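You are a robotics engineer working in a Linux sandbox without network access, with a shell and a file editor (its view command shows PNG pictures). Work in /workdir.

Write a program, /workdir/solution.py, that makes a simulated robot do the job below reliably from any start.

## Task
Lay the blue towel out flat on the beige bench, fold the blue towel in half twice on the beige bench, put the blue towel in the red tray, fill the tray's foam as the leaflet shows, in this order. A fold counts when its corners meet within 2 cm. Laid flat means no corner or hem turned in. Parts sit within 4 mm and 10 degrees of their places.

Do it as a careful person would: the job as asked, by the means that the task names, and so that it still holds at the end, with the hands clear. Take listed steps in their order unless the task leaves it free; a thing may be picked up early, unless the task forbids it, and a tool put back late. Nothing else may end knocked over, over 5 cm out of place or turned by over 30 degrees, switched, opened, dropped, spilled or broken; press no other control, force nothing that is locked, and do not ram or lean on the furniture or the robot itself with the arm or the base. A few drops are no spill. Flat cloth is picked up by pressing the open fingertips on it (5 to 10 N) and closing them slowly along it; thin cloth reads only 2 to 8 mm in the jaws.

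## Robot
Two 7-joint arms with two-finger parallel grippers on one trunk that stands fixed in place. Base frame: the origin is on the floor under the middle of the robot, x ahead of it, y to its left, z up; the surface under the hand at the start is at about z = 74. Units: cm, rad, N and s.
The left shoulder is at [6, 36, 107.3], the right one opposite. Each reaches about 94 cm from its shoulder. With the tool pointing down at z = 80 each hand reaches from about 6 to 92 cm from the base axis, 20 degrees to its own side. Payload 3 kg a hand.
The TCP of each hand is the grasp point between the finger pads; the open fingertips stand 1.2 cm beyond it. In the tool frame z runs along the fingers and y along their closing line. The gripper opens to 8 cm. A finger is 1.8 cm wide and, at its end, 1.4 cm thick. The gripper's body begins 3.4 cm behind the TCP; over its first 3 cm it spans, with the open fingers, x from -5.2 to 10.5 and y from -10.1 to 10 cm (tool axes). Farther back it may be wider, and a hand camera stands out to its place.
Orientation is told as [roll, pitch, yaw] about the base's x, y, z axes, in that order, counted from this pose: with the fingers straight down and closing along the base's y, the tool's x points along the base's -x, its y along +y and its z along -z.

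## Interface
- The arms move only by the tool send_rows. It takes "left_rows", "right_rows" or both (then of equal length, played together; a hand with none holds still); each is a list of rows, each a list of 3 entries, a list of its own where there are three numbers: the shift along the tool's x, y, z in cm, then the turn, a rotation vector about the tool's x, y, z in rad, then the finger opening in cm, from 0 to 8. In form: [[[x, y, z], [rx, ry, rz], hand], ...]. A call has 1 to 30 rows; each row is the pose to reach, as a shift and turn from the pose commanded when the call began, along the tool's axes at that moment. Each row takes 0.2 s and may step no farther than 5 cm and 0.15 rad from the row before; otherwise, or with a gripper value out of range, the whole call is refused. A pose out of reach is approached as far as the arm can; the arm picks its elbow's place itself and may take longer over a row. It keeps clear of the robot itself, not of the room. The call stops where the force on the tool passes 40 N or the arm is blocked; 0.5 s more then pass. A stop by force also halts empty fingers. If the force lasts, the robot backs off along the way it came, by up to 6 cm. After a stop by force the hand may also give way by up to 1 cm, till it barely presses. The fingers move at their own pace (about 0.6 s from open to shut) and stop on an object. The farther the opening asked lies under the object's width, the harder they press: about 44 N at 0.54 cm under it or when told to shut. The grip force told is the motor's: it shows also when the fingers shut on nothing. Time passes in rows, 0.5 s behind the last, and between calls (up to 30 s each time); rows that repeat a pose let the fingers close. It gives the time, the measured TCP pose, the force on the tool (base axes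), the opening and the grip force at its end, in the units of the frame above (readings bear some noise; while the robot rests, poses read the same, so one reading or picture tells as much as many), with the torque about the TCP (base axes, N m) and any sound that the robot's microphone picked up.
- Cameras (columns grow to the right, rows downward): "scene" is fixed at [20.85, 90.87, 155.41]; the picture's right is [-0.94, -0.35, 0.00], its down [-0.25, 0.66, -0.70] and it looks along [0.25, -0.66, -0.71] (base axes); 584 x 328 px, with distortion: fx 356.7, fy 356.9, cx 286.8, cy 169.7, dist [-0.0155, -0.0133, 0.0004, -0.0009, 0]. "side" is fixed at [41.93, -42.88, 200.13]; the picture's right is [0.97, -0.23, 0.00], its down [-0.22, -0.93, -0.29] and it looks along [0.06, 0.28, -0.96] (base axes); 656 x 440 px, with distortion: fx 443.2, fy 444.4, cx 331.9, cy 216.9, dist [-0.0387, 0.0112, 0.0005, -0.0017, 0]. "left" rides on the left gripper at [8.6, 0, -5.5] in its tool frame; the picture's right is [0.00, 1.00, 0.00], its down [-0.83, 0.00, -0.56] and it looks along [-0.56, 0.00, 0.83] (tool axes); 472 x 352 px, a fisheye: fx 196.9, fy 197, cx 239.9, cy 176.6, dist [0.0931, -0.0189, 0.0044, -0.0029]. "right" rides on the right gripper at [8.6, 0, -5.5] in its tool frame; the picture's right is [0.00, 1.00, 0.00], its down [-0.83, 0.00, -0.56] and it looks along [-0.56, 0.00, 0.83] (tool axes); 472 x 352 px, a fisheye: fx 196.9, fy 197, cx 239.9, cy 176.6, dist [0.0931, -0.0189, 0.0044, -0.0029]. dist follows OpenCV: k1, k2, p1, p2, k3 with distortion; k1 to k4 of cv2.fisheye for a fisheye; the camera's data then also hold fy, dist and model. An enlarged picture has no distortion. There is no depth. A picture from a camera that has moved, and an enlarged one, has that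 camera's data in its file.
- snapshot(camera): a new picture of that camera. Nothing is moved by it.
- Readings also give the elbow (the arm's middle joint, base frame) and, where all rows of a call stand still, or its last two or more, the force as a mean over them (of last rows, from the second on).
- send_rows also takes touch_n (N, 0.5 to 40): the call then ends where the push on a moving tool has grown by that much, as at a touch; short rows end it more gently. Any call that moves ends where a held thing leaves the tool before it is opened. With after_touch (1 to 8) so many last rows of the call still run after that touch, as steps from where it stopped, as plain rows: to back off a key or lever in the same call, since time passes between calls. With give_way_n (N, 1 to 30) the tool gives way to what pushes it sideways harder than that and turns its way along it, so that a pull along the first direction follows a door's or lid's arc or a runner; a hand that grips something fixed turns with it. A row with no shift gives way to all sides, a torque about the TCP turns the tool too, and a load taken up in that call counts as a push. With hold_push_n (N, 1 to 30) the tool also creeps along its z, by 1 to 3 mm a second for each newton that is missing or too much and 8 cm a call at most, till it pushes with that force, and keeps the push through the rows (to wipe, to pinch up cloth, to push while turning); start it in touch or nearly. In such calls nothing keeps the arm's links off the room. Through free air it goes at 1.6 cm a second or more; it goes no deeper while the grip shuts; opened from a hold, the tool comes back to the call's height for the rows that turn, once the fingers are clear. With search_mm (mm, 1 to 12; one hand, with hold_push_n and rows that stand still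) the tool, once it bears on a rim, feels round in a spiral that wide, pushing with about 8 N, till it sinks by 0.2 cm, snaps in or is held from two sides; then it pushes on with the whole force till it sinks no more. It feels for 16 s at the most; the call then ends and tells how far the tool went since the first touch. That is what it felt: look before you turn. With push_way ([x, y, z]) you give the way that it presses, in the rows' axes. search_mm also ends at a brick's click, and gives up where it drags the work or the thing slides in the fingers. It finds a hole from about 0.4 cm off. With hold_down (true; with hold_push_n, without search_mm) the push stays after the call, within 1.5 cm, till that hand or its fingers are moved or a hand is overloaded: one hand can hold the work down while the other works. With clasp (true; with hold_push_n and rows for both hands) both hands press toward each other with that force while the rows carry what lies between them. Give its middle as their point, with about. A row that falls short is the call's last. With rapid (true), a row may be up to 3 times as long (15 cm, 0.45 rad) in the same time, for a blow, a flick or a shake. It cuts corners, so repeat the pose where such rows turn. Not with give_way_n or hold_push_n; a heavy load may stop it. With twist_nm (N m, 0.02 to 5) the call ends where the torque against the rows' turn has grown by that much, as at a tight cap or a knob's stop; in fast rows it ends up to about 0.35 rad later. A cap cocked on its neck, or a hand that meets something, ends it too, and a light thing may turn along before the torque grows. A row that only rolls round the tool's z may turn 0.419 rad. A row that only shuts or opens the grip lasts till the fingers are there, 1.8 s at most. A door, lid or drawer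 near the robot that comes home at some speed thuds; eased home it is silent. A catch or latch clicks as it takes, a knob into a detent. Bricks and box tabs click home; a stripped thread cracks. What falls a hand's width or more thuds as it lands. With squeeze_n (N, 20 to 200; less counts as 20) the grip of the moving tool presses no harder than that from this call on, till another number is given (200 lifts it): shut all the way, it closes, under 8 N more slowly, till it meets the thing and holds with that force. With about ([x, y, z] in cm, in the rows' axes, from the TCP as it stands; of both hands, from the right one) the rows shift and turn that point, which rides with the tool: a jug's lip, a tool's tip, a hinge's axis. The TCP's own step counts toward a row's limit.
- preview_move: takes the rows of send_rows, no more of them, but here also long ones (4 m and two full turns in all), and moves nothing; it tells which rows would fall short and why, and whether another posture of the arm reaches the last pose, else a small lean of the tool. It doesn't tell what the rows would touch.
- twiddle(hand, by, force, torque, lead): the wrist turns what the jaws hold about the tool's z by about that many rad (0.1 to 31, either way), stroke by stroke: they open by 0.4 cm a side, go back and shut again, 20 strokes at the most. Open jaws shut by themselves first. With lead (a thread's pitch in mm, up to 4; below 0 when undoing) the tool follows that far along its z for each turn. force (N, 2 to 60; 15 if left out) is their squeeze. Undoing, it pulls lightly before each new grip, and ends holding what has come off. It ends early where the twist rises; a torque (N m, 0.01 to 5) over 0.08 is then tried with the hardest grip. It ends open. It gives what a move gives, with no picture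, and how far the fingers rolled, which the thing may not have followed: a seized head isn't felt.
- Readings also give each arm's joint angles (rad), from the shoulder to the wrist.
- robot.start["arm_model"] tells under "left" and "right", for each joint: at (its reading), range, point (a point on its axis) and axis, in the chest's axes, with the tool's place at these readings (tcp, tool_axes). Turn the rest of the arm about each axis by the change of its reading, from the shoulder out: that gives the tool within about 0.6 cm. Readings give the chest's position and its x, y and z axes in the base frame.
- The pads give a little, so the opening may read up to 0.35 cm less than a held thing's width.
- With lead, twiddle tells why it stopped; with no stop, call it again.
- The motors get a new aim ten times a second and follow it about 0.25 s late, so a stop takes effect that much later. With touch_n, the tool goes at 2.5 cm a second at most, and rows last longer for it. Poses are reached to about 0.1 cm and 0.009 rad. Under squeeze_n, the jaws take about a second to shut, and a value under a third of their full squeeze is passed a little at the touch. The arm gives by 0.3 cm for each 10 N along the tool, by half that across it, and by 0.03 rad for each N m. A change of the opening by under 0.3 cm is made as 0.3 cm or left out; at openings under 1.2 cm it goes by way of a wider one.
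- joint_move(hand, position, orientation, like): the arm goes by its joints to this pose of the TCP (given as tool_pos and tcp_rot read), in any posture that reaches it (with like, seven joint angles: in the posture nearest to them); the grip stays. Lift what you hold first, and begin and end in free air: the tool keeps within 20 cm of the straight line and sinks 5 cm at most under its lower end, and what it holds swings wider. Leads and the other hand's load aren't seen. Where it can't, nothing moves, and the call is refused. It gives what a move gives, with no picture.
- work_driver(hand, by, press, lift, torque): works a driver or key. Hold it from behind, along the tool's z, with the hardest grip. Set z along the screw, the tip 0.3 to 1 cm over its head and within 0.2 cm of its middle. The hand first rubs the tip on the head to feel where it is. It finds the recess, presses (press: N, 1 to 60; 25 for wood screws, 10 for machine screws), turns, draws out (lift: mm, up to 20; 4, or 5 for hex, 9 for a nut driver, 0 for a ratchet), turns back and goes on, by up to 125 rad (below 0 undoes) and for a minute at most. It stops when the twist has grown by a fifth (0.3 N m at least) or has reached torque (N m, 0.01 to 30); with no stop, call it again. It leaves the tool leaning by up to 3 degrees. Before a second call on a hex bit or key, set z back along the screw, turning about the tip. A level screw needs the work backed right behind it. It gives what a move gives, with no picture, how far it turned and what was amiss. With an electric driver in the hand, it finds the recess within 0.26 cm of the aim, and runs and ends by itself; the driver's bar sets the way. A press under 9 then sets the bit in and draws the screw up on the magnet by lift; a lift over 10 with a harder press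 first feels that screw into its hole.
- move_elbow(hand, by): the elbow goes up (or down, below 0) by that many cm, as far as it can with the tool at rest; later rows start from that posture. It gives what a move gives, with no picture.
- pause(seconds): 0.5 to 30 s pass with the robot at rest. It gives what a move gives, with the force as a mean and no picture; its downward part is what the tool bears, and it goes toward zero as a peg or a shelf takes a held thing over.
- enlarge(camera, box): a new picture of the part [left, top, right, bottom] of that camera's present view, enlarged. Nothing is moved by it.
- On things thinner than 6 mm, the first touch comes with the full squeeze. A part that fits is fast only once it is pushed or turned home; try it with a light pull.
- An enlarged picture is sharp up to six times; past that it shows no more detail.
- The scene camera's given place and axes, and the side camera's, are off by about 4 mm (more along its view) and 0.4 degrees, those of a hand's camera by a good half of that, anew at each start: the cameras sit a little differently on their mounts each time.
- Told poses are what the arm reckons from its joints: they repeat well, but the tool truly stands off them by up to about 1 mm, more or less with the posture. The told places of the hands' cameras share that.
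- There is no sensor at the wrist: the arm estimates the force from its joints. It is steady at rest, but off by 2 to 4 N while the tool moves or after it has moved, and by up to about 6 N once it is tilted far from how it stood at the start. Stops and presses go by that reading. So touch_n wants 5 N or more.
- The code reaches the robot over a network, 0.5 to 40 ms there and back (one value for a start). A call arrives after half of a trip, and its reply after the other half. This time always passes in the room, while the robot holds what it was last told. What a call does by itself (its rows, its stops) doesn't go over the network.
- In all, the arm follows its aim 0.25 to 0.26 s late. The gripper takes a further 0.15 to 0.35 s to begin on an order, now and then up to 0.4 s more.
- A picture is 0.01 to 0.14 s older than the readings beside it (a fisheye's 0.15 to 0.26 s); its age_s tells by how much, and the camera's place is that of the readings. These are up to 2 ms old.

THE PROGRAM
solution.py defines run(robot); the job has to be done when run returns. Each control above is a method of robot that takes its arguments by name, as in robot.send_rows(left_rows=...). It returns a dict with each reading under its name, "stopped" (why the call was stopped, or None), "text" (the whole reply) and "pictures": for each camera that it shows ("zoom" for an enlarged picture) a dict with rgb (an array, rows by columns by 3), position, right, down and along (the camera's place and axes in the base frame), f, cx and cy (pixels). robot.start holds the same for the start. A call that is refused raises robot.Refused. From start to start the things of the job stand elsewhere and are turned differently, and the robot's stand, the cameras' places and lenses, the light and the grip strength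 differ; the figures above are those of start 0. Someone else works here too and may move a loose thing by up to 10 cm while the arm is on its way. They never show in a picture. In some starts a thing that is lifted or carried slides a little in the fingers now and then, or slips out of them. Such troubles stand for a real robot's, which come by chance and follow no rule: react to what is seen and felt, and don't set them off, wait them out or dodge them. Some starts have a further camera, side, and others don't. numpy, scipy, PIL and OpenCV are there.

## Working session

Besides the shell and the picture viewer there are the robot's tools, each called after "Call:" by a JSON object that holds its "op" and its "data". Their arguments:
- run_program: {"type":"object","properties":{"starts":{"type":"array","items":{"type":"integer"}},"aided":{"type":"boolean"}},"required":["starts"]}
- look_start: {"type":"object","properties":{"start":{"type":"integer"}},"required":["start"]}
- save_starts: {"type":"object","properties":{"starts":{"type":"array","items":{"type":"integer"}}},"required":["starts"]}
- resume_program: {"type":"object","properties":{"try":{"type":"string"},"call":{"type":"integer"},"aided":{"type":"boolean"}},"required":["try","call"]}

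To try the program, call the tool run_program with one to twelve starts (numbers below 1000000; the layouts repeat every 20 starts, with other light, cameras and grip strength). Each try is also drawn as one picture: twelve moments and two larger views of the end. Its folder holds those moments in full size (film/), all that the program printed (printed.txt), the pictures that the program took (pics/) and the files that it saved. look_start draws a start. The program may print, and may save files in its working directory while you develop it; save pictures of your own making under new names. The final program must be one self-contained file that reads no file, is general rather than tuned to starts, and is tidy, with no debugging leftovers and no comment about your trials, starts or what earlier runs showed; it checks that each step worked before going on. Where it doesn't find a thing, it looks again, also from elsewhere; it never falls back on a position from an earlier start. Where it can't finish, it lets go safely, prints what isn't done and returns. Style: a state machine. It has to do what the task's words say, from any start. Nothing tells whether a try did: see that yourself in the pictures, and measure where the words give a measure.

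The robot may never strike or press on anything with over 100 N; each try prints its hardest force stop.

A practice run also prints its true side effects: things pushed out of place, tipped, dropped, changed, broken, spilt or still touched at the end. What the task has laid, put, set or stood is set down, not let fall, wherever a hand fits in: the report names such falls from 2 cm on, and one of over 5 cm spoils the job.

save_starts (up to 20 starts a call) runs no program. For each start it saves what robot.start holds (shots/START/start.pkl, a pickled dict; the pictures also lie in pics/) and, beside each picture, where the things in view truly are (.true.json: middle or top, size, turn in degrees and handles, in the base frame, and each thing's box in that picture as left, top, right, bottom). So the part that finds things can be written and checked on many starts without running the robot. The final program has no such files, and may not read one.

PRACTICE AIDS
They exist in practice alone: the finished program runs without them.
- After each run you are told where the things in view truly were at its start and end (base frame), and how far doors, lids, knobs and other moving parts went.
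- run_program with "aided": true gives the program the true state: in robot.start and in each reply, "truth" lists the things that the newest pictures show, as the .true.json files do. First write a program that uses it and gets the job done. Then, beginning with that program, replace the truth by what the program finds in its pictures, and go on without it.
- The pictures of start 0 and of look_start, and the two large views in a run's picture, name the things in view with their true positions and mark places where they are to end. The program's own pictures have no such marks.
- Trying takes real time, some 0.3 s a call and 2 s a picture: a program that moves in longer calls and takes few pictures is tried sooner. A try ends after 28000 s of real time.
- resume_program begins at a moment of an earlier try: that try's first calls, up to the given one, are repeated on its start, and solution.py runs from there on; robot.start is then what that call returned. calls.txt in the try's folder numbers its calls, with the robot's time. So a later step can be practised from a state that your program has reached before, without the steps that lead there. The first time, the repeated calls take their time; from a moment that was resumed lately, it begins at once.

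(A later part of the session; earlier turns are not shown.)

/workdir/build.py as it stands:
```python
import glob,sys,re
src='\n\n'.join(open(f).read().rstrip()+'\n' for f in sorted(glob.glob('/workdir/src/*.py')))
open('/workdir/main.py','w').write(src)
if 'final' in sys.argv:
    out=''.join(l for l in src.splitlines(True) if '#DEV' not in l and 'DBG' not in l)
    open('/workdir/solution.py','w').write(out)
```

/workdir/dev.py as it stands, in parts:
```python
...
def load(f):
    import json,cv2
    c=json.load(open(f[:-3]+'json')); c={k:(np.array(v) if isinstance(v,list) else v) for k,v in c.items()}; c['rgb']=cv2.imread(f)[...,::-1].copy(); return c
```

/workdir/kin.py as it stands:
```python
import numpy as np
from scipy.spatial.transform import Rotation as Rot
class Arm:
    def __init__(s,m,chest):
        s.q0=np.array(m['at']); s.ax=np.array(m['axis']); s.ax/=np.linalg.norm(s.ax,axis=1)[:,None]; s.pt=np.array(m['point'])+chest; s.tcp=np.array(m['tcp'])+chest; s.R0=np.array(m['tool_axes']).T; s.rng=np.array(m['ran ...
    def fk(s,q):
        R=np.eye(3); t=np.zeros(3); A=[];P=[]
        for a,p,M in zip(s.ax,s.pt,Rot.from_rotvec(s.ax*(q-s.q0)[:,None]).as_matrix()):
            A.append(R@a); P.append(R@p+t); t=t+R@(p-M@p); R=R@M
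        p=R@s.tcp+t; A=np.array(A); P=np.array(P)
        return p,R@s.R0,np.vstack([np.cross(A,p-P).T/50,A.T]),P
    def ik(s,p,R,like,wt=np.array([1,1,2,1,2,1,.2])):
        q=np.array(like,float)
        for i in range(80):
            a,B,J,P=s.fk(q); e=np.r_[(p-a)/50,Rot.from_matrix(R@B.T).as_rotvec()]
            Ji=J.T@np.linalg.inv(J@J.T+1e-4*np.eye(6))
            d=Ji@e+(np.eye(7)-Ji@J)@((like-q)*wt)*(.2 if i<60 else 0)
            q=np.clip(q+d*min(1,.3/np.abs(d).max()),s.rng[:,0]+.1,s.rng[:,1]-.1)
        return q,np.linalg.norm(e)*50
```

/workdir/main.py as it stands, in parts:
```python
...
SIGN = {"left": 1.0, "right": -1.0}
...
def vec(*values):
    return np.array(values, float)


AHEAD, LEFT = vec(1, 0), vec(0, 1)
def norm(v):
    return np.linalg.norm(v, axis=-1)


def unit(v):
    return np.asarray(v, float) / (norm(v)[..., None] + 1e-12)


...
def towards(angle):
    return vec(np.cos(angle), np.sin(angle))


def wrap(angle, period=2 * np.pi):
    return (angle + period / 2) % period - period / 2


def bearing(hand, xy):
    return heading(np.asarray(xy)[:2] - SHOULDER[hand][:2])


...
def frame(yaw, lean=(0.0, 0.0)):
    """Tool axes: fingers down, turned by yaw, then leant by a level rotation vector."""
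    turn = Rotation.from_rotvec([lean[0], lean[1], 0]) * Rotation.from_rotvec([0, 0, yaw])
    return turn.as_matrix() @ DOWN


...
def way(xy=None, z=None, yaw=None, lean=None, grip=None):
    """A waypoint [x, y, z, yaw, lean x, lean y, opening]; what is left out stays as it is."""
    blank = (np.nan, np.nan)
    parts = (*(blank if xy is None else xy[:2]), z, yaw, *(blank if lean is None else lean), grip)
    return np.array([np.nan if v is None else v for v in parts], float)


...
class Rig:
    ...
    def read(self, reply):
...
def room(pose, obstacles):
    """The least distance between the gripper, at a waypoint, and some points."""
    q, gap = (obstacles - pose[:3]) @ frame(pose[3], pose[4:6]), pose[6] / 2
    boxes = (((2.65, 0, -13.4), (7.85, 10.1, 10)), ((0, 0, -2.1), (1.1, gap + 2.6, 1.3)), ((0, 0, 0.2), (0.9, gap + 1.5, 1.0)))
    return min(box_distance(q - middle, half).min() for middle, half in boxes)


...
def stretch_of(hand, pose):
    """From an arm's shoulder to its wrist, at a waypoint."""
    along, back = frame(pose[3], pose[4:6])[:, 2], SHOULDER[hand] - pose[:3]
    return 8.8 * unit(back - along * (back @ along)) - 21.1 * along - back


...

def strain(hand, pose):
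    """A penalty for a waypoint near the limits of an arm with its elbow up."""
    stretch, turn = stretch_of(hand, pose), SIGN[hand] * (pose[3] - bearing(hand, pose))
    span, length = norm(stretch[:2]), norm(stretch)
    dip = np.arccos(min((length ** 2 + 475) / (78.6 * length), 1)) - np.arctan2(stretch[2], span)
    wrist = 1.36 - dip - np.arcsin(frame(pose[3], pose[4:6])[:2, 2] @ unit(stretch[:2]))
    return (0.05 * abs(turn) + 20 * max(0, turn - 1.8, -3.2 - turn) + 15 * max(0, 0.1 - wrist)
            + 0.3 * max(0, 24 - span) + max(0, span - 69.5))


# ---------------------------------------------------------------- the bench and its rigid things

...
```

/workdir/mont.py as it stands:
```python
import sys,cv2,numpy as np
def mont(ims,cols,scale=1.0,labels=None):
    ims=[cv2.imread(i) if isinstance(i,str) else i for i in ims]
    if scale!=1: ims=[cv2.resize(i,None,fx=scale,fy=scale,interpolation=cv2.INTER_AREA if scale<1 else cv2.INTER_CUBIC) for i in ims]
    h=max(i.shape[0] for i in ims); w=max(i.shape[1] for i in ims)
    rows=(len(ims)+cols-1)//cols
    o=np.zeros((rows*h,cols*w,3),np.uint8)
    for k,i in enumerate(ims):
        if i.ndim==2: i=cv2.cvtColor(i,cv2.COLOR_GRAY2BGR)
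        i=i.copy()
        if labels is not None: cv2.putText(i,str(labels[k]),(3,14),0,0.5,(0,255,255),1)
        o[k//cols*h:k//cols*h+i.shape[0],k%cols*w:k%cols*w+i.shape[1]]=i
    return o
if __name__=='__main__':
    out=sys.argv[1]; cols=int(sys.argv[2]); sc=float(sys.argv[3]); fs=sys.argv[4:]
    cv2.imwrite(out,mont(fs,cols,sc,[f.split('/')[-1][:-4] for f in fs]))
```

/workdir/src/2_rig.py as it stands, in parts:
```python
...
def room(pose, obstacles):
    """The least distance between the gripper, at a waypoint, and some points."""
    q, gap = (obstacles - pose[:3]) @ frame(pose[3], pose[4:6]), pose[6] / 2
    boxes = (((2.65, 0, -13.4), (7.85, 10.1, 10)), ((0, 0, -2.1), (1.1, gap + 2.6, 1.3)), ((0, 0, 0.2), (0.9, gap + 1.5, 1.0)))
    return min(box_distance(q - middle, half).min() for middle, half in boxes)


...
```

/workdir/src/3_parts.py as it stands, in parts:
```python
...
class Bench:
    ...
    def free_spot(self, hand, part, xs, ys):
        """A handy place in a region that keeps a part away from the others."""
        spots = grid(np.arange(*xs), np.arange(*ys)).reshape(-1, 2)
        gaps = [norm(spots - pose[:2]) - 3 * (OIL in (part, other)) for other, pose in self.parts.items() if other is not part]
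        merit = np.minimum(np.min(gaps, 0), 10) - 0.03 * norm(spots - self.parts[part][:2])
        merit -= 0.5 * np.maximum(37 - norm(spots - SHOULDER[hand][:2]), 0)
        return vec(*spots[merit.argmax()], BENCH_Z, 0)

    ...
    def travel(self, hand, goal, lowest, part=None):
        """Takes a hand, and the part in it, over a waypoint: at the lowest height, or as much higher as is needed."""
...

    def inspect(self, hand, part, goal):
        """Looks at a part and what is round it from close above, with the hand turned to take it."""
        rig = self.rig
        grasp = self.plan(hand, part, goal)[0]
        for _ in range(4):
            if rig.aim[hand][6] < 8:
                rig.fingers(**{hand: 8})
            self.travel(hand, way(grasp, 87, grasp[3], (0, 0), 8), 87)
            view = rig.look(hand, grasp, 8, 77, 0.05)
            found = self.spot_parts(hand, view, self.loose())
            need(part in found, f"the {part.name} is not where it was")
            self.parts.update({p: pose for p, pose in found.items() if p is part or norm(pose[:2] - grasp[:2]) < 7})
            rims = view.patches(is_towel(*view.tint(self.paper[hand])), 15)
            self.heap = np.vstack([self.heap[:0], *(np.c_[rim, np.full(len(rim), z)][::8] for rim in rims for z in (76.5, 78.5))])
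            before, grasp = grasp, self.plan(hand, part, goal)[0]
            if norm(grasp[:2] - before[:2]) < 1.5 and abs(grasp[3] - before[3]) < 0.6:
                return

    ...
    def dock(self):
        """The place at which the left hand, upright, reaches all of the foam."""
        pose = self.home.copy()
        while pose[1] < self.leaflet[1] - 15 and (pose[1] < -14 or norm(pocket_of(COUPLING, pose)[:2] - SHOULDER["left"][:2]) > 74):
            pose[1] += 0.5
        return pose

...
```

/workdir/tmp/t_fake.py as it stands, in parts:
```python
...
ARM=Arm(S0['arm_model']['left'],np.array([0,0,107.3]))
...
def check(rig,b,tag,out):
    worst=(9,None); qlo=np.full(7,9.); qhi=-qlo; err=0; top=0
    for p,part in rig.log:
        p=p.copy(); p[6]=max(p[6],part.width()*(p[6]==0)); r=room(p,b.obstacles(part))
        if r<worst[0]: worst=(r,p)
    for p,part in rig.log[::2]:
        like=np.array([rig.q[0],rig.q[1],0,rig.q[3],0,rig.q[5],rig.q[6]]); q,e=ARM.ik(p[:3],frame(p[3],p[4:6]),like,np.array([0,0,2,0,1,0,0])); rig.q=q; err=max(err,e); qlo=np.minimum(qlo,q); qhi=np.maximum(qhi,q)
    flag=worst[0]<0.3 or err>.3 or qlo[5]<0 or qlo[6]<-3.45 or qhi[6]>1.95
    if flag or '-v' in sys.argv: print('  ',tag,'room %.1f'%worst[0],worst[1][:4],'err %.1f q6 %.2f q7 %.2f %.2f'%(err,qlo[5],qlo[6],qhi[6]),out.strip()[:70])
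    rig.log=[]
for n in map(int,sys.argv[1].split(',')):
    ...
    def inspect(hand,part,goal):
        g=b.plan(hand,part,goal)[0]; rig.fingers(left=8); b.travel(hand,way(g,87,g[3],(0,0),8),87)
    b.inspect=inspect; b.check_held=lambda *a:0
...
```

```bash
cd /workdir; sed -i 's/return min(box_distance(q - middle, half).min() for/return min(box_distance(q - middle, half).min(initial=20) for/' src/2_rig.py; python build.py; sed -i "s/rig.q=q; err=max(err,e);/rig.q=q; (e>.3 and err<=.3 and print('     first',p,q,e)); err=max(err,e);/; s/^    rig.log=\[\]/    rig.log=[]; rig.q=rig.q if err<.3 else np.array([0,.1,0,2.1,0,.9,rig.q[6]])/" tmp/t_fake.py;  (timeout 560 python tmp/t_fake.py 0,2,3,4,5,6,7,8,9 > tmp/o1.txt 2>&1 &  timeout 560 python tmp/t_fake.py 10,11,12,13,14,15,16,17,18,19 > tmp/o2.txt 2>&1; wait); cat tmp/o1.txt tmp/o2.txt | cut -c1-170
```

```text
0 dock [ 56.5 -14. ] 20.0
     first [46.4 45.1 80.2  1.6  0.3 -0.   3.7] [ 0.4  0.3 -0.6  2.7 -0.6  0.2  2. ] 0.8883003812742971
   fill room 1.2 [48.  35.2 79.   1.6] err 2.7 q6 0.14 q7 -2.58 1.98 take l air 1.1 [46.4 45.1 77.5  1.6  0.3 -0. ] -3.4 in [ 0.   0.  -0.4
2 dock [ 61.5 -12.5] 11.5
     first [ 54.  -20.   81.3  -3.1  -0.    0.3   0. ] [ 0.8  1.6  0.1  0.2  0.2  1.9 -2.3] 20.818634608946844
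   fill room 1.3 [ 54.  -20.   77.6  -3.1] err 31.5 q6 0.24 q7 -2.33 1.22 take l air 1.0 [66.4 33.  77.5  0.8  0.2 -0.2] -3.1 in [ 0.   0.  -0.4
3 dock [66.5 -8. ] 16.0
4 dock [66.5 -8. ] 21.0
   fill room 1.0 [52.5 -8.4 77.7 -0.8] err 0.0 q6 -0.02 q7 -1.55 -0.03 take l thr 0.9 [57.  46.1 77.6 -0.8 -0.2 -0.2] -0.8 in [ 0.   0.  -0.4
     first [ 65.2 -15.5  81.7  -2.7  -0.1   0.2   0. ] [ 0.6  1.5  0.2  0.2  0.   1.6 -2. ] 0.587752412820422
   fill room 0.9 [ 59.  -15.5  77.6  -2.9] err 34.4 q6 0.19 q7 -2.16 -0.04 take l air 0.9 [62.7 37.2 77.5 -0.9 -0.2 -0.2] -2.9 in [ 0.   0.  -0.4
5 dock [ 51.5 -14. ] 20.0
     first [40.3 23.  87.   1.3  0.3 -0.1  8. ] [ 0.1 -0.1  0.3  2.8 -0.5  0.6  2. ] 11.298931968182012
   fill room 1.2 [ 44.  -21.5  77.6  -3.4] err 11.3 q6 0.20 q7 -2.55 1.98 take l air 1.1 [40.3 23.  77.5  1.3  0.3 -0.1] -3.4 in [ 0.   0.  -0.4
6 dock [ 51.5 -14. ] 10.0
   !! grease tin no room to take the grease tin take l gre -0.5 [47.3 26.9 77.6 -0.2  0.   0. ] 0.0 
   fill room 1.5 [45.9 26.4 79.8  0.3] err 0.0 q6 -0.36 q7 -1.26 1.40 take l oil 1.2 [45.3 54.  78.3  1.8 -0.7 -0.2] -2.4 in [ 0.   0.  -0.4
     first [43.3 36.  87.   1.6  0.3 -0.   8. ] [-0.2 -0.1  0.2  2.8 -0.6  0.5  2. ] 8.38625284747014
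   fill room 1.2 [ 44.  -21.5  77.6  -3.4] err 8.4 q6 0.17 q7 -2.55 1.98 take l air 1.1 [43.3 36.  77.5  1.6  0.3 -0. ] -3.4 in [ 0.   0.  -0.4
     first [37.4 43.6 87.   0.3 -0.   0.   8. ] [-0.2 -0.2 -0.   2.9  0.   0.5  0. ] 0.40695202335018127
   fill room 0.5 [44.3 -6.  77.6  0. ] err 0.4 q6 0.42 q7 -2.53 0.63 take l ear 0.3 [37.4 43.6 77.5  0.3 -0.1  0.3] 0.0 in [ 0.   0.  -0.4]
7 dock [ 56.5 -14. ] 20.0
   fill room 0.2 [ 49.  -21.5  77.9   0. ] err 0.0 q6 0.53 q7 -0.16 0.80 take l air 0.6 [62.3 43.  77.8  0.  -0.   0.3] 0.0 in [ 0.   0.  -0.4]
8 dock [ 46.5 -14. ] 10.0
     first [41.9 36.8 83.  -0.2 -0.  -0.3  0. ] [-0.3  0.1  0.1  2.9 -0.4 -0.2  0.1] 2.436331540676593
   park room -1.2 [67.5 16.1 91.7  0.2] err 2.4 q6 -0.17 q7 -2.50 1.15 take l thr 0.1 [67.5 16.1 77.6  0.2  0.1 -0.3] -0.8 set -0.30 2.3
     first [33.3 48.2 87.  -0.1 -0.1  0.1  8. ] [-0.4 -0.2 -0.   2.9  0.   0.6 -0.6] 0.9357640209973462
   fill room 0.4 [ 39.  -13.5  77.6  -1.6] err 0.9 q6 0.39 q7 -0.56 0.22 take l bit 0.5 [31.1 48.2 77.5 -0.1  0.   0.3] -1.6 in [ 0.   0.  -0.4
     first [45.6 33.9 87.   1.5  0.3 -0.   8. ] [ 0.1 -0.   0.   2.7 -0.6  0.5  2. ] 6.637137819647851
   fill room 1.2 [ 39.  -21.5  77.6  -3.4] err 6.6 q6 0.19 q7 -2.51 1.98 take l air 1.1 [45.6 33.9 77.5  1.5  0.3 -0. ] -3.4 in [ 0.   0.  -0.4
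9 dock [ 56.5 -14. ] 20.0
     first [47.3 43.  87.   1.6  0.3 -0.   8. ] [-0.1  0.  -0.   2.7 -0.6  0.5  2. ] 1.752376755845554
   fill room 1.2 [ 49.  -21.5  77.6  -3.4] err 35.2 q6 0.18 q7 -2.50 1.98 take l air 1.1 [47.3 43.  77.5  1.6  0.3 -0. ] -3.4 in [ 0.   0.  -0.4
10 dock [ 56.5 -14. ] 20.0
     first [37.8 43.7 87.   1.9  0.3  0.1  8. ] [-0.8 -0.2  0.7  2.9 -0.3  0.5  2. ] 5.000251928242748
   fill room 1.2 [ 49.  -21.5  77.6  -3.4] err 35.2 q6 0.14 q7 -2.50 1.98 take l air 1.1 [37.8 43.7 77.5  1.9  0.3  0.1] -3.4 in [ 0.   0.  -0.4
11 dock [ 51.5 -14. ] 25.0
     first [34.1 21.8 87.  -1.5  0.   0.1  8. ] [ 0.5 -0.2 -0.   2.9  0.   0.5 -1. ] 0.3162411506424238
   fill room 1.7 [34.1 21.8 78.3 -1.5] err 0.3 q6 0.40 q7 -1.00 0.09 take l oil 1.2 [34.1 21.8 78.3 -1.5  0.7  0.1] -2.4 in [ 0.   0.  -0.4
     first [44.8 21.2 87.   1.1  0.3 -0.1  8. ] [ 0.4  0.  -0.   2.7 -0.6  0.5  2. ] 3.9946875361782186
   fill room 1.2 [ 44.  -21.5  77.6  -3.4] err 4.0 q6 0.20 q7 -2.55 1.98 take l air 1.1 [44.8 21.2 77.5  1.1  0.3 -0.1] -3.4 in [ 0.   0.  -0.4
12 dock [ 61.5 -12.5] 21.5
     first [44.3 23.  87.   1.   0.3 -0.1  8. ] [ 0.4 -0.   0.   2.7 -0.7  0.5  2. ] 1.4605380171166942
   fill room 1.3 [ 54.  -20.   77.6  -3.1] err 1.5 q6 0.13 q7 -2.40 1.98 take l air 1.0 [44.3 23.  77.5  1.   0.3 -0.1] -3.1 in [ 0.   0.  -0.4
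13 dock [ 56.5 -14. ] 25.0
14 dock [ 56.5 -14. ] 15.0
     first [49.1 49.5 80.2  1.7  0.3  0.   3.7] [ 0.2  0.3 -0.4  2.5 -0.5  0.3  2. ] 0.4178401268914272
   fill room 1.2 [ 49.  -21.5  77.6  -3.4] err 35.2 q6 0.25 q7 -2.50 1.98 take l air 1.1 [49.1 49.5 77.5  1.7  0.3  0. ] -3.4 in [ 0.   0.  -0.4
15 dock [ 56.5 -14. ] 5.0
     first [39.9 39.5 87.   1.9  0.2  0.1  8. ] [-0.4 -0.2  0.4  2.9 -0.3  0.5  2. ] 4.047896173275348
   fill room 1.0 [ 42.5 -14.4  77.7  -0.8] err 22.0 q6 0.09 q7 -0.72 1.98 take l thr 0.9 [39.9 39.5 77.6  1.9  0.3  0.1] -0.8 in [ 0.   0.  -0.4
     first [ 60.4 -21.5  81.7  -3.1   0.    0.2   0. ] [ 0.8  1.4  0.1  0.4  0.   1.5 -2.3] 2.6656613642571396
   fill room 1.2 [ 49.  -21.5  77.6  -3.4] err 35.2 q6 0.15 q7 -2.50 0.25 take l air 1.1 [51.2 46.2 77.5 -1.  -0.2 -0.2] -3.4 in [ 0.   0.  -0.4
16 dock [ 61.5 -12.5] 11.5
   fill room 1.0 [ 47.5 -12.9  77.7  -0.8] err 0.0 q6 -0.02 q7 -0.89 0.13 take l thr 0.9 [65.2 44.6 77.6 -0.4 -0.1 -0.3] -0.8 in [ 0.   0.  -0.4
     first [51.4 33.  80.2  1.3  0.3 -0.1  3.7] [ 0.5  0.3 -0.4  2.5 -0.6  0.3  2. ] 0.35264150885158657
   fill room 1.3 [ 54.  -20.   77.6  -3.1] err 3.1 q6 0.24 q7 -2.40 1.98 take l air 1.0 [51.4 33.  77.5  1.3  0.3 -0.1] -3.1 in [ 0.   0.  -0.4
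17 dock [ 46.5 -14. ] 10.0
     first [35.9 41.3 87.  -0.1 -0.   0.1  8. ] [-0.2 -0.2  0.   2.9 -0.   0.6 -0.3] 0.8322035569235827
   fill room 1.0 [34.1 40.8 78.3 -0.1] err 1.1 q6 0.41 q7 -0.81 0.10 take l oil 1.0 [34.1 40.8 78.3 -0.1  0.1  0.7] -2.4 in [ 0.   0.  -0.4
     first [37.7 28.4 87.  -0.   0.   0.   8. ] [ 0.2 -0.2  0.   2.9 -0.   0.4  0.2] 0.4718987993892824
   fill room 0.5 [39.3 -6.  77.6  0. ] err 0.6 q6 0.41 q7 -2.49 0.66 take l ear 0.3 [34.4 31.3 77.5  0.3 -0.1  0.3] 0.0 in [ 0.   0.  -0.4]
18 dock [ 46.5 -14. ] 5.0
     first [36.2 32.5 87.2  0.9  0.   0.1  8. ] [ 0.1 -0.2 -0.   2.9  0.   0.6  1. ] 0.7115934422513184
   park room 0.3 [32.1 32.5 78.3  1.1] err 0.7 q6 0.55 q7 -0.09 1.27 take l oil 0.3 [32.1 32.5 78.3  1.1 -0.6  0.3] 0.8 set -0.30 3.16
   fill room 0.7 [55.1 56.3 77.5 -0.5] err 0.0 q6 -0.00 q7 -2.51 0.04 take l air 0.7 [55.1 56.3 77.5 -0.5 -0.1 -0.3] -3.4 in [ 0.   0.  -0.4
19 dock [ 61.5 -12.5] 16.5
   fill room 0.2 [ 54.  -12.   77.9   0. ] err 0.0 q6 0.62 q7 -0.01 0.65 take l bit 0.6 [66.8 30.2 77.8  0.2 -0.   0.3] 0.0 in [ 0.   0.  -0.4]
     first [44.4 28.  87.   1.3  0.3 -0.1  8. ] [ 0.2 -0.   0.1  2.7 -0.6  0.5  2. ] 6.589218024109347
   fill room 1.3 [ 54.  -20.   77.6  -3.1] err 6.6 q6 0.18 q7 -2.40 1.98 take l air 1.0 [44.4 28.  77.5  1.3  0.3 -0.1] -3.1 in [ 0.   0.  -0.4
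```

```bash
cd /workdir; python - <<'E'
def sub(f,a,b,n=1):
    s=open(f).read(); assert s.count(a)>=1,(f,a); open(f,'w').write(s.replace(a,b) if n==0 else s.replace(a,b,n))
f='src/2_rig.py'
s=open(f).read(); i=s.index('def strain(')
open(f,'w').write(s[:i]+'''def strain(hand, pose):
    """A penalty for a waypoint near the limits of an arm with its elbow up."""
    stretch, level = stretch_of(hand, pose), pose[3] - bearing(hand, pose)
    span, length = norm(stretch[:2]), norm(stretch)
    dip = 0.21 + np.arccos(min((length ** 2 + 475) / (78.6 * length), 1)) - np.arctan2(stretch[2], span)
    forearm = vec(*unit(stretch[:2]) * np.cos(dip), -np.sin(dip)) @ frame(pose[3], pose[4:6])
    roll = wrap(np.arctan2(-forearm[1], -forearm[0]) - level)
    turn, bend = SIGN[hand] * (level + wrap(roll, np.pi)), np.arccos(forearm[2]) * np.cos(roll)
    return (0.05 * abs(turn) + 20 * max(0, turn - 1.7, -3.3 - turn) + 12 * max(0, 0.15 - bend)
            + 0.3 * max(0, 24 - span) + 2 * max(0, length - 69))
''')
f='src/3_parts.py'
sub(f,'SHOULDER["left"][:2]) > 74)','SHOULDER["left"][:2]) > 71.5)')
sub(f,'''        merit = np.minimum(np.min(gaps, 0), 10) - 0.03''','''        gaps.append(2 * (spots - self.leaflet[:2]) @ -towards(self.leaflet[3]) - 8)
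        merit = np.minimum(np.min(gaps, 0), 10) - 0.03''')
sub(f,'''            self.travel(hand, way(grasp, 87, grasp[3], (0, 0), 8), 87)
''','''            self.travel(hand, self.hover(part, grasp), 87)
''')
sub(f,'''    def inspect(self''','''    def hover(self, part, grasp):
        """The upright waypoint from which to look at a part: over it, or nearer to the robot if something is in the way."""
        obstacles = self.obstacles(part)
        poses = [way(grasp[:2] - AHEAD * back, 87, grasp[3], (0, 0), 8) for back in range(7)]
        return max(poses, key=lambda pose: min(room(pose, obstacles), 1.1))

    def inspect(self''')
sub('tmp/t_fake.py',"b.travel(hand,way(g,87,g[3],(0,0),8),87)","b.travel(hand,b.hover(part,g),87)")
sub('tmp/t_fake.py',"err>.3 or qlo[5]<0","err>1.2 or qlo[5]<-.1")
sub('tmp/t_fake.py',"(e>.3 and err<=.3 and","(e>1.2 and err<=1.2 and")
E
python build.py; python - <<'E'
from main import *
import pickle
from kin import Arm
S0=pickle.load(open('/workdir/shots/0/start.pkl','rb')); ARM=Arm(S0['arm_model']['left'],np.array([0,0,107.3]))
np.set_printoptions(precision=2,suppress=True)
for p in ([46.4,45.1,80.2,1.2,.3,0,3],[46.4,45.1,80.2,-1.2,-.3,-.1,3],[50,10,78,-2.4,-.4,.5,3],[50,10,78,0.4,0,0,3]):
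    pose=vec(*p); hand='left'
    stretch, level = stretch_of(hand, pose), pose[3] - bearing(hand, pose)
    span, length = norm(stretch[:2]), norm(stretch)
    dip = 0.21 + np.arccos(min((length ** 2 + 475) / (78.6 * length), 1)) - np.arctan2(stretch[2], span)
    forearm = vec(*unit(stretch[:2]) * np.cos(dip), -np.sin(dip)) @ frame(pose[3], pose[4:6])
    roll = wrap(np.arctan2(-forearm[1], -forearm[0]) - level)
    print(level,level+wrap(roll,np.pi),np.arccos(forearm[2])*np.cos(roll),ARM.ik(pose[:3],frame(p[3],p[4:6]),np.array([0,.3,0,2.3,0,.6,level]),np.array([0,0,2,0,0,0,0])))
E
```

```text
0.978449972521989 2.104089245598011 0.1516667841496422 (array([-0.24,  0.24, -0.  ,  2.61, -0.95,  0.36,  1.87]), np.float64(3.744213757881789e-14))
-1.4215500274780108 -2.4549749408059256 0.2046507836944416 (array([-0.23,  0.24,  0.  ,  2.6 ,  0.89,  0.41, -2.26]), np.float64(2.988749862043146e-14))
-1.8662918083607383 -2.6154768766155505 0.6971240614029411 (array([ 0.38,  0.59,  0.  ,  2.06,  0.69,  0.97, -2.55]), np.float64(1.9725101950295963e-14))
0.9337081916392616 0.9337081916392616 0.35799373919073035 (array([ 0.53,  0.46,  0.  ,  2.33, -0.  ,  0.35,  0.93]), np.float64(2.2462567719958902e-14))
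```

```bash
cd /workdir; (timeout 560 python tmp/t_fake.py 0,1,2,3,4,5,6,7,8,9 > tmp/o1.txt 2>&1 &  timeout 560 python tmp/t_fake.py 10,11,12,13,14,15,16,17,18,19 > tmp/o2.txt 2>&1; wait); cat tmp/o1.txt tmp/o2.txt | grep -v dock | cut -c1-170
```

```text
     first [ 53.2 -21.   81.7  -3.3   0.1   0.3   0. ] [ 0.8  1.6  0.   0.2  0.1  1.8 -2.4] 19.155901984881773
   fill room 1.2 [ 49.  -21.   77.6  -3.4] err 36.4 q6 0.27 q7 -2.50 -0.11 take l air 1.1 [46.4 45.1 77.5 -1.3 -0.3 -0.1] -3.4 in [ 0.   0.  -0.4
     first [ 65.4 -16.5  81.7  -3.1   0.    0.2   0. ] [ 0.7  1.5  0.1  0.3  0.   1.6 -2.4] 2.950484196790723
   fill room 1.2 [ 54.  -16.5  77.6  -3.4] err 3.0 q6 0.25 q7 -2.66 -0.22 take l air 1.1 [53.4 60.  77.5 -0.8 -0.2 -0.2] -3.4 in [ 0.   0.  -0.4
     first [ 67.3 -11.5  81.7  -3.    0.    0.2   0. ] [ 0.6  1.4  0.1  0.5 -0.   1.5 -2.4] 1.738007379301275
   fill room 1.2 [ 59.  -11.5  77.6  -3.4] err 34.9 q6 0.19 q7 -2.69 -0.33 take l air 1.1 [62.7 37.2 77.5 -0.9 -0.2 -0.2] -3.4 in [ 0.   0.  -0.4
   fill room 0.2 [ 49.  -21.   77.9   0. ] err 0.0 q6 0.53 q7 -0.11 0.79 take l air 0.6 [60.3 44.  77.8  0.3 -0.1  0.3] 0.0 in [ 0.   0.  -0.4]
     first [39.  43.6 82.4 -0.5 -0.1 -0.2  0. ] [-1.6  0.2  1.1  2.9 -0.7 -0.  -0.3] 1.7696775003799525
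   park room -0.7 [63.5 16.1 87.   0.2] err 1.8 q6 -0.14 q7 -2.56 1.07 take l thr 0.1 [67.5 16.1 77.6  0.2  0.1 -0.3] -1.0 set -0.30 2.3
     first [ 60.3 -21.   81.7  -3.2   0.    0.3   0. ] [ 0.7  1.4  0.1  0.4  0.   1.5 -2.4] 2.801588585873343
   fill room 1.2 [ 49.  -21.   77.6  -3.4] err 36.4 q6 0.34 q7 -2.70 -0.11 take l air 1.1 [37.8 43.7 77.5 -1.7 -0.3  0.1] -3.4 in [ 0.   0.  -0.4
   fill room 0.2 [44.3 -6.  78.3  0. ] err 0.0 q6 0.14 q7 -2.53 0.83 take l ear 0.6 [43.2 28.3 78.2 -0.4  0.   0. ] 0.0 in [ 0.   0.  -0.4]
     first [ 61.5 -12.1  81.3  -3.4   0.1   0.3   0. ] [ 0.7  1.6  0.   0.2  0.1  1.8 -2.7] 16.19493090150266
   fill room 1.2 [ 54.  -16.5  77.6  -3.4] err 36.1 q6 0.44 q7 -2.96 -0.22 take l air 1.1 [44.3 23.  77.5 -3.1 -0.   0.3] -3.4 in [ 0.   0.  -0.4
     first [ 60.4 -21.   81.7  -3.2   0.    0.3   0. ] [ 0.7  1.4  0.1  0.3  0.   1.6 -2.4] 2.666704706490488
   fill room 1.2 [ 49.  -21.   77.6  -3.4] err 36.4 q6 0.45 q7 -2.50 -0.11 take l air 1.1 [49.1 49.5 77.5 -1.7 -0.3  0. ] -3.4 in [ 0.   0.  -0.4
   fill room 0.2 [49.3 -5.5 78.3  0. ] err 0.0 q6 0.12 q7 -2.57 0.76 take l ear 0.6 [39.4 52.  78.2  0.  -0.   0. ] 0.0 in [ 0.   0.  -0.4]
     first [ 62.4 -16.5  81.7  -3.3   0.1   0.3   0. ] [ 0.7  1.4  0.1  0.4  0.   1.6 -2.6] 2.155927614223346
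   fill room 1.2 [ 54.  -16.5  77.6  -3.4] err 36.1 q6 0.48 q7 -2.94 -0.22 take l air 1.1 [51.4 33.  77.5 -2.9 -0.1  0.3] -3.4 in [ 0.   0.  -0.4
   park room 0.3 [32.1 32.5 78.3  1.1] err 0.7 q6 0.55 q7 -0.09 1.27 take l oil 0.3 [32.1 32.5 78.3  1.1 -0.6  0.3] 0.8 set -0.30 3.16
   fill room 0.1 [ 39.  -21.5  78.3  -3.1] err 0.0 q6 0.13 q7 -2.09 0.05 take l air 0.5 [55.1 56.3 78.2  0.  -0.   0. ] -3.1 in [ 0.   0.  -0.4
   fill room 0.2 [54.  -8.5 77.9  0. ] err 0.0 q6 0.60 q7 -0.06 0.61 take l bit 0.6 [66.8 30.2 77.8  0.2 -0.   0.3] 0.0 in [ 0.   0.  -0.4]
```

```bash
cd /workdir; python - <<'E'
import cv2,glob,numpy as np
from mont import mont
ims=[]
for f in ['start0/pics/000_scene.png','shots/8/pics/000_scene.png']+sorted(glob.glob('runs/059_start164/film/*.png'))[3:9:2]+sorted(glob.glob('runs/059_start178/film/*.png'))[0:1]:
    i=cv2.imread(f); print(f,i.shape); k=940/i.shape[1]; ims.append(cv2.resize(i,None,fx=k,fy=k,interpolation=cv2.INTER_CUBIC)[:560])
cv2.imwrite('tmp/a.png',mont(ims,2))
E
```

```text
start0/pics/000_scene.png (328, 584, 3)
shots/8/pics/000_scene.png (328, 584, 3)
runs/059_start164/film/03_54s.png (400, 640, 3)
runs/059_start164/film/05_91s.png (400, 640, 3)
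runs/059_start164/film/07_142s.png (400, 640, 3)
runs/059_start178/film/00_0s.png (400, 640, 3)
```

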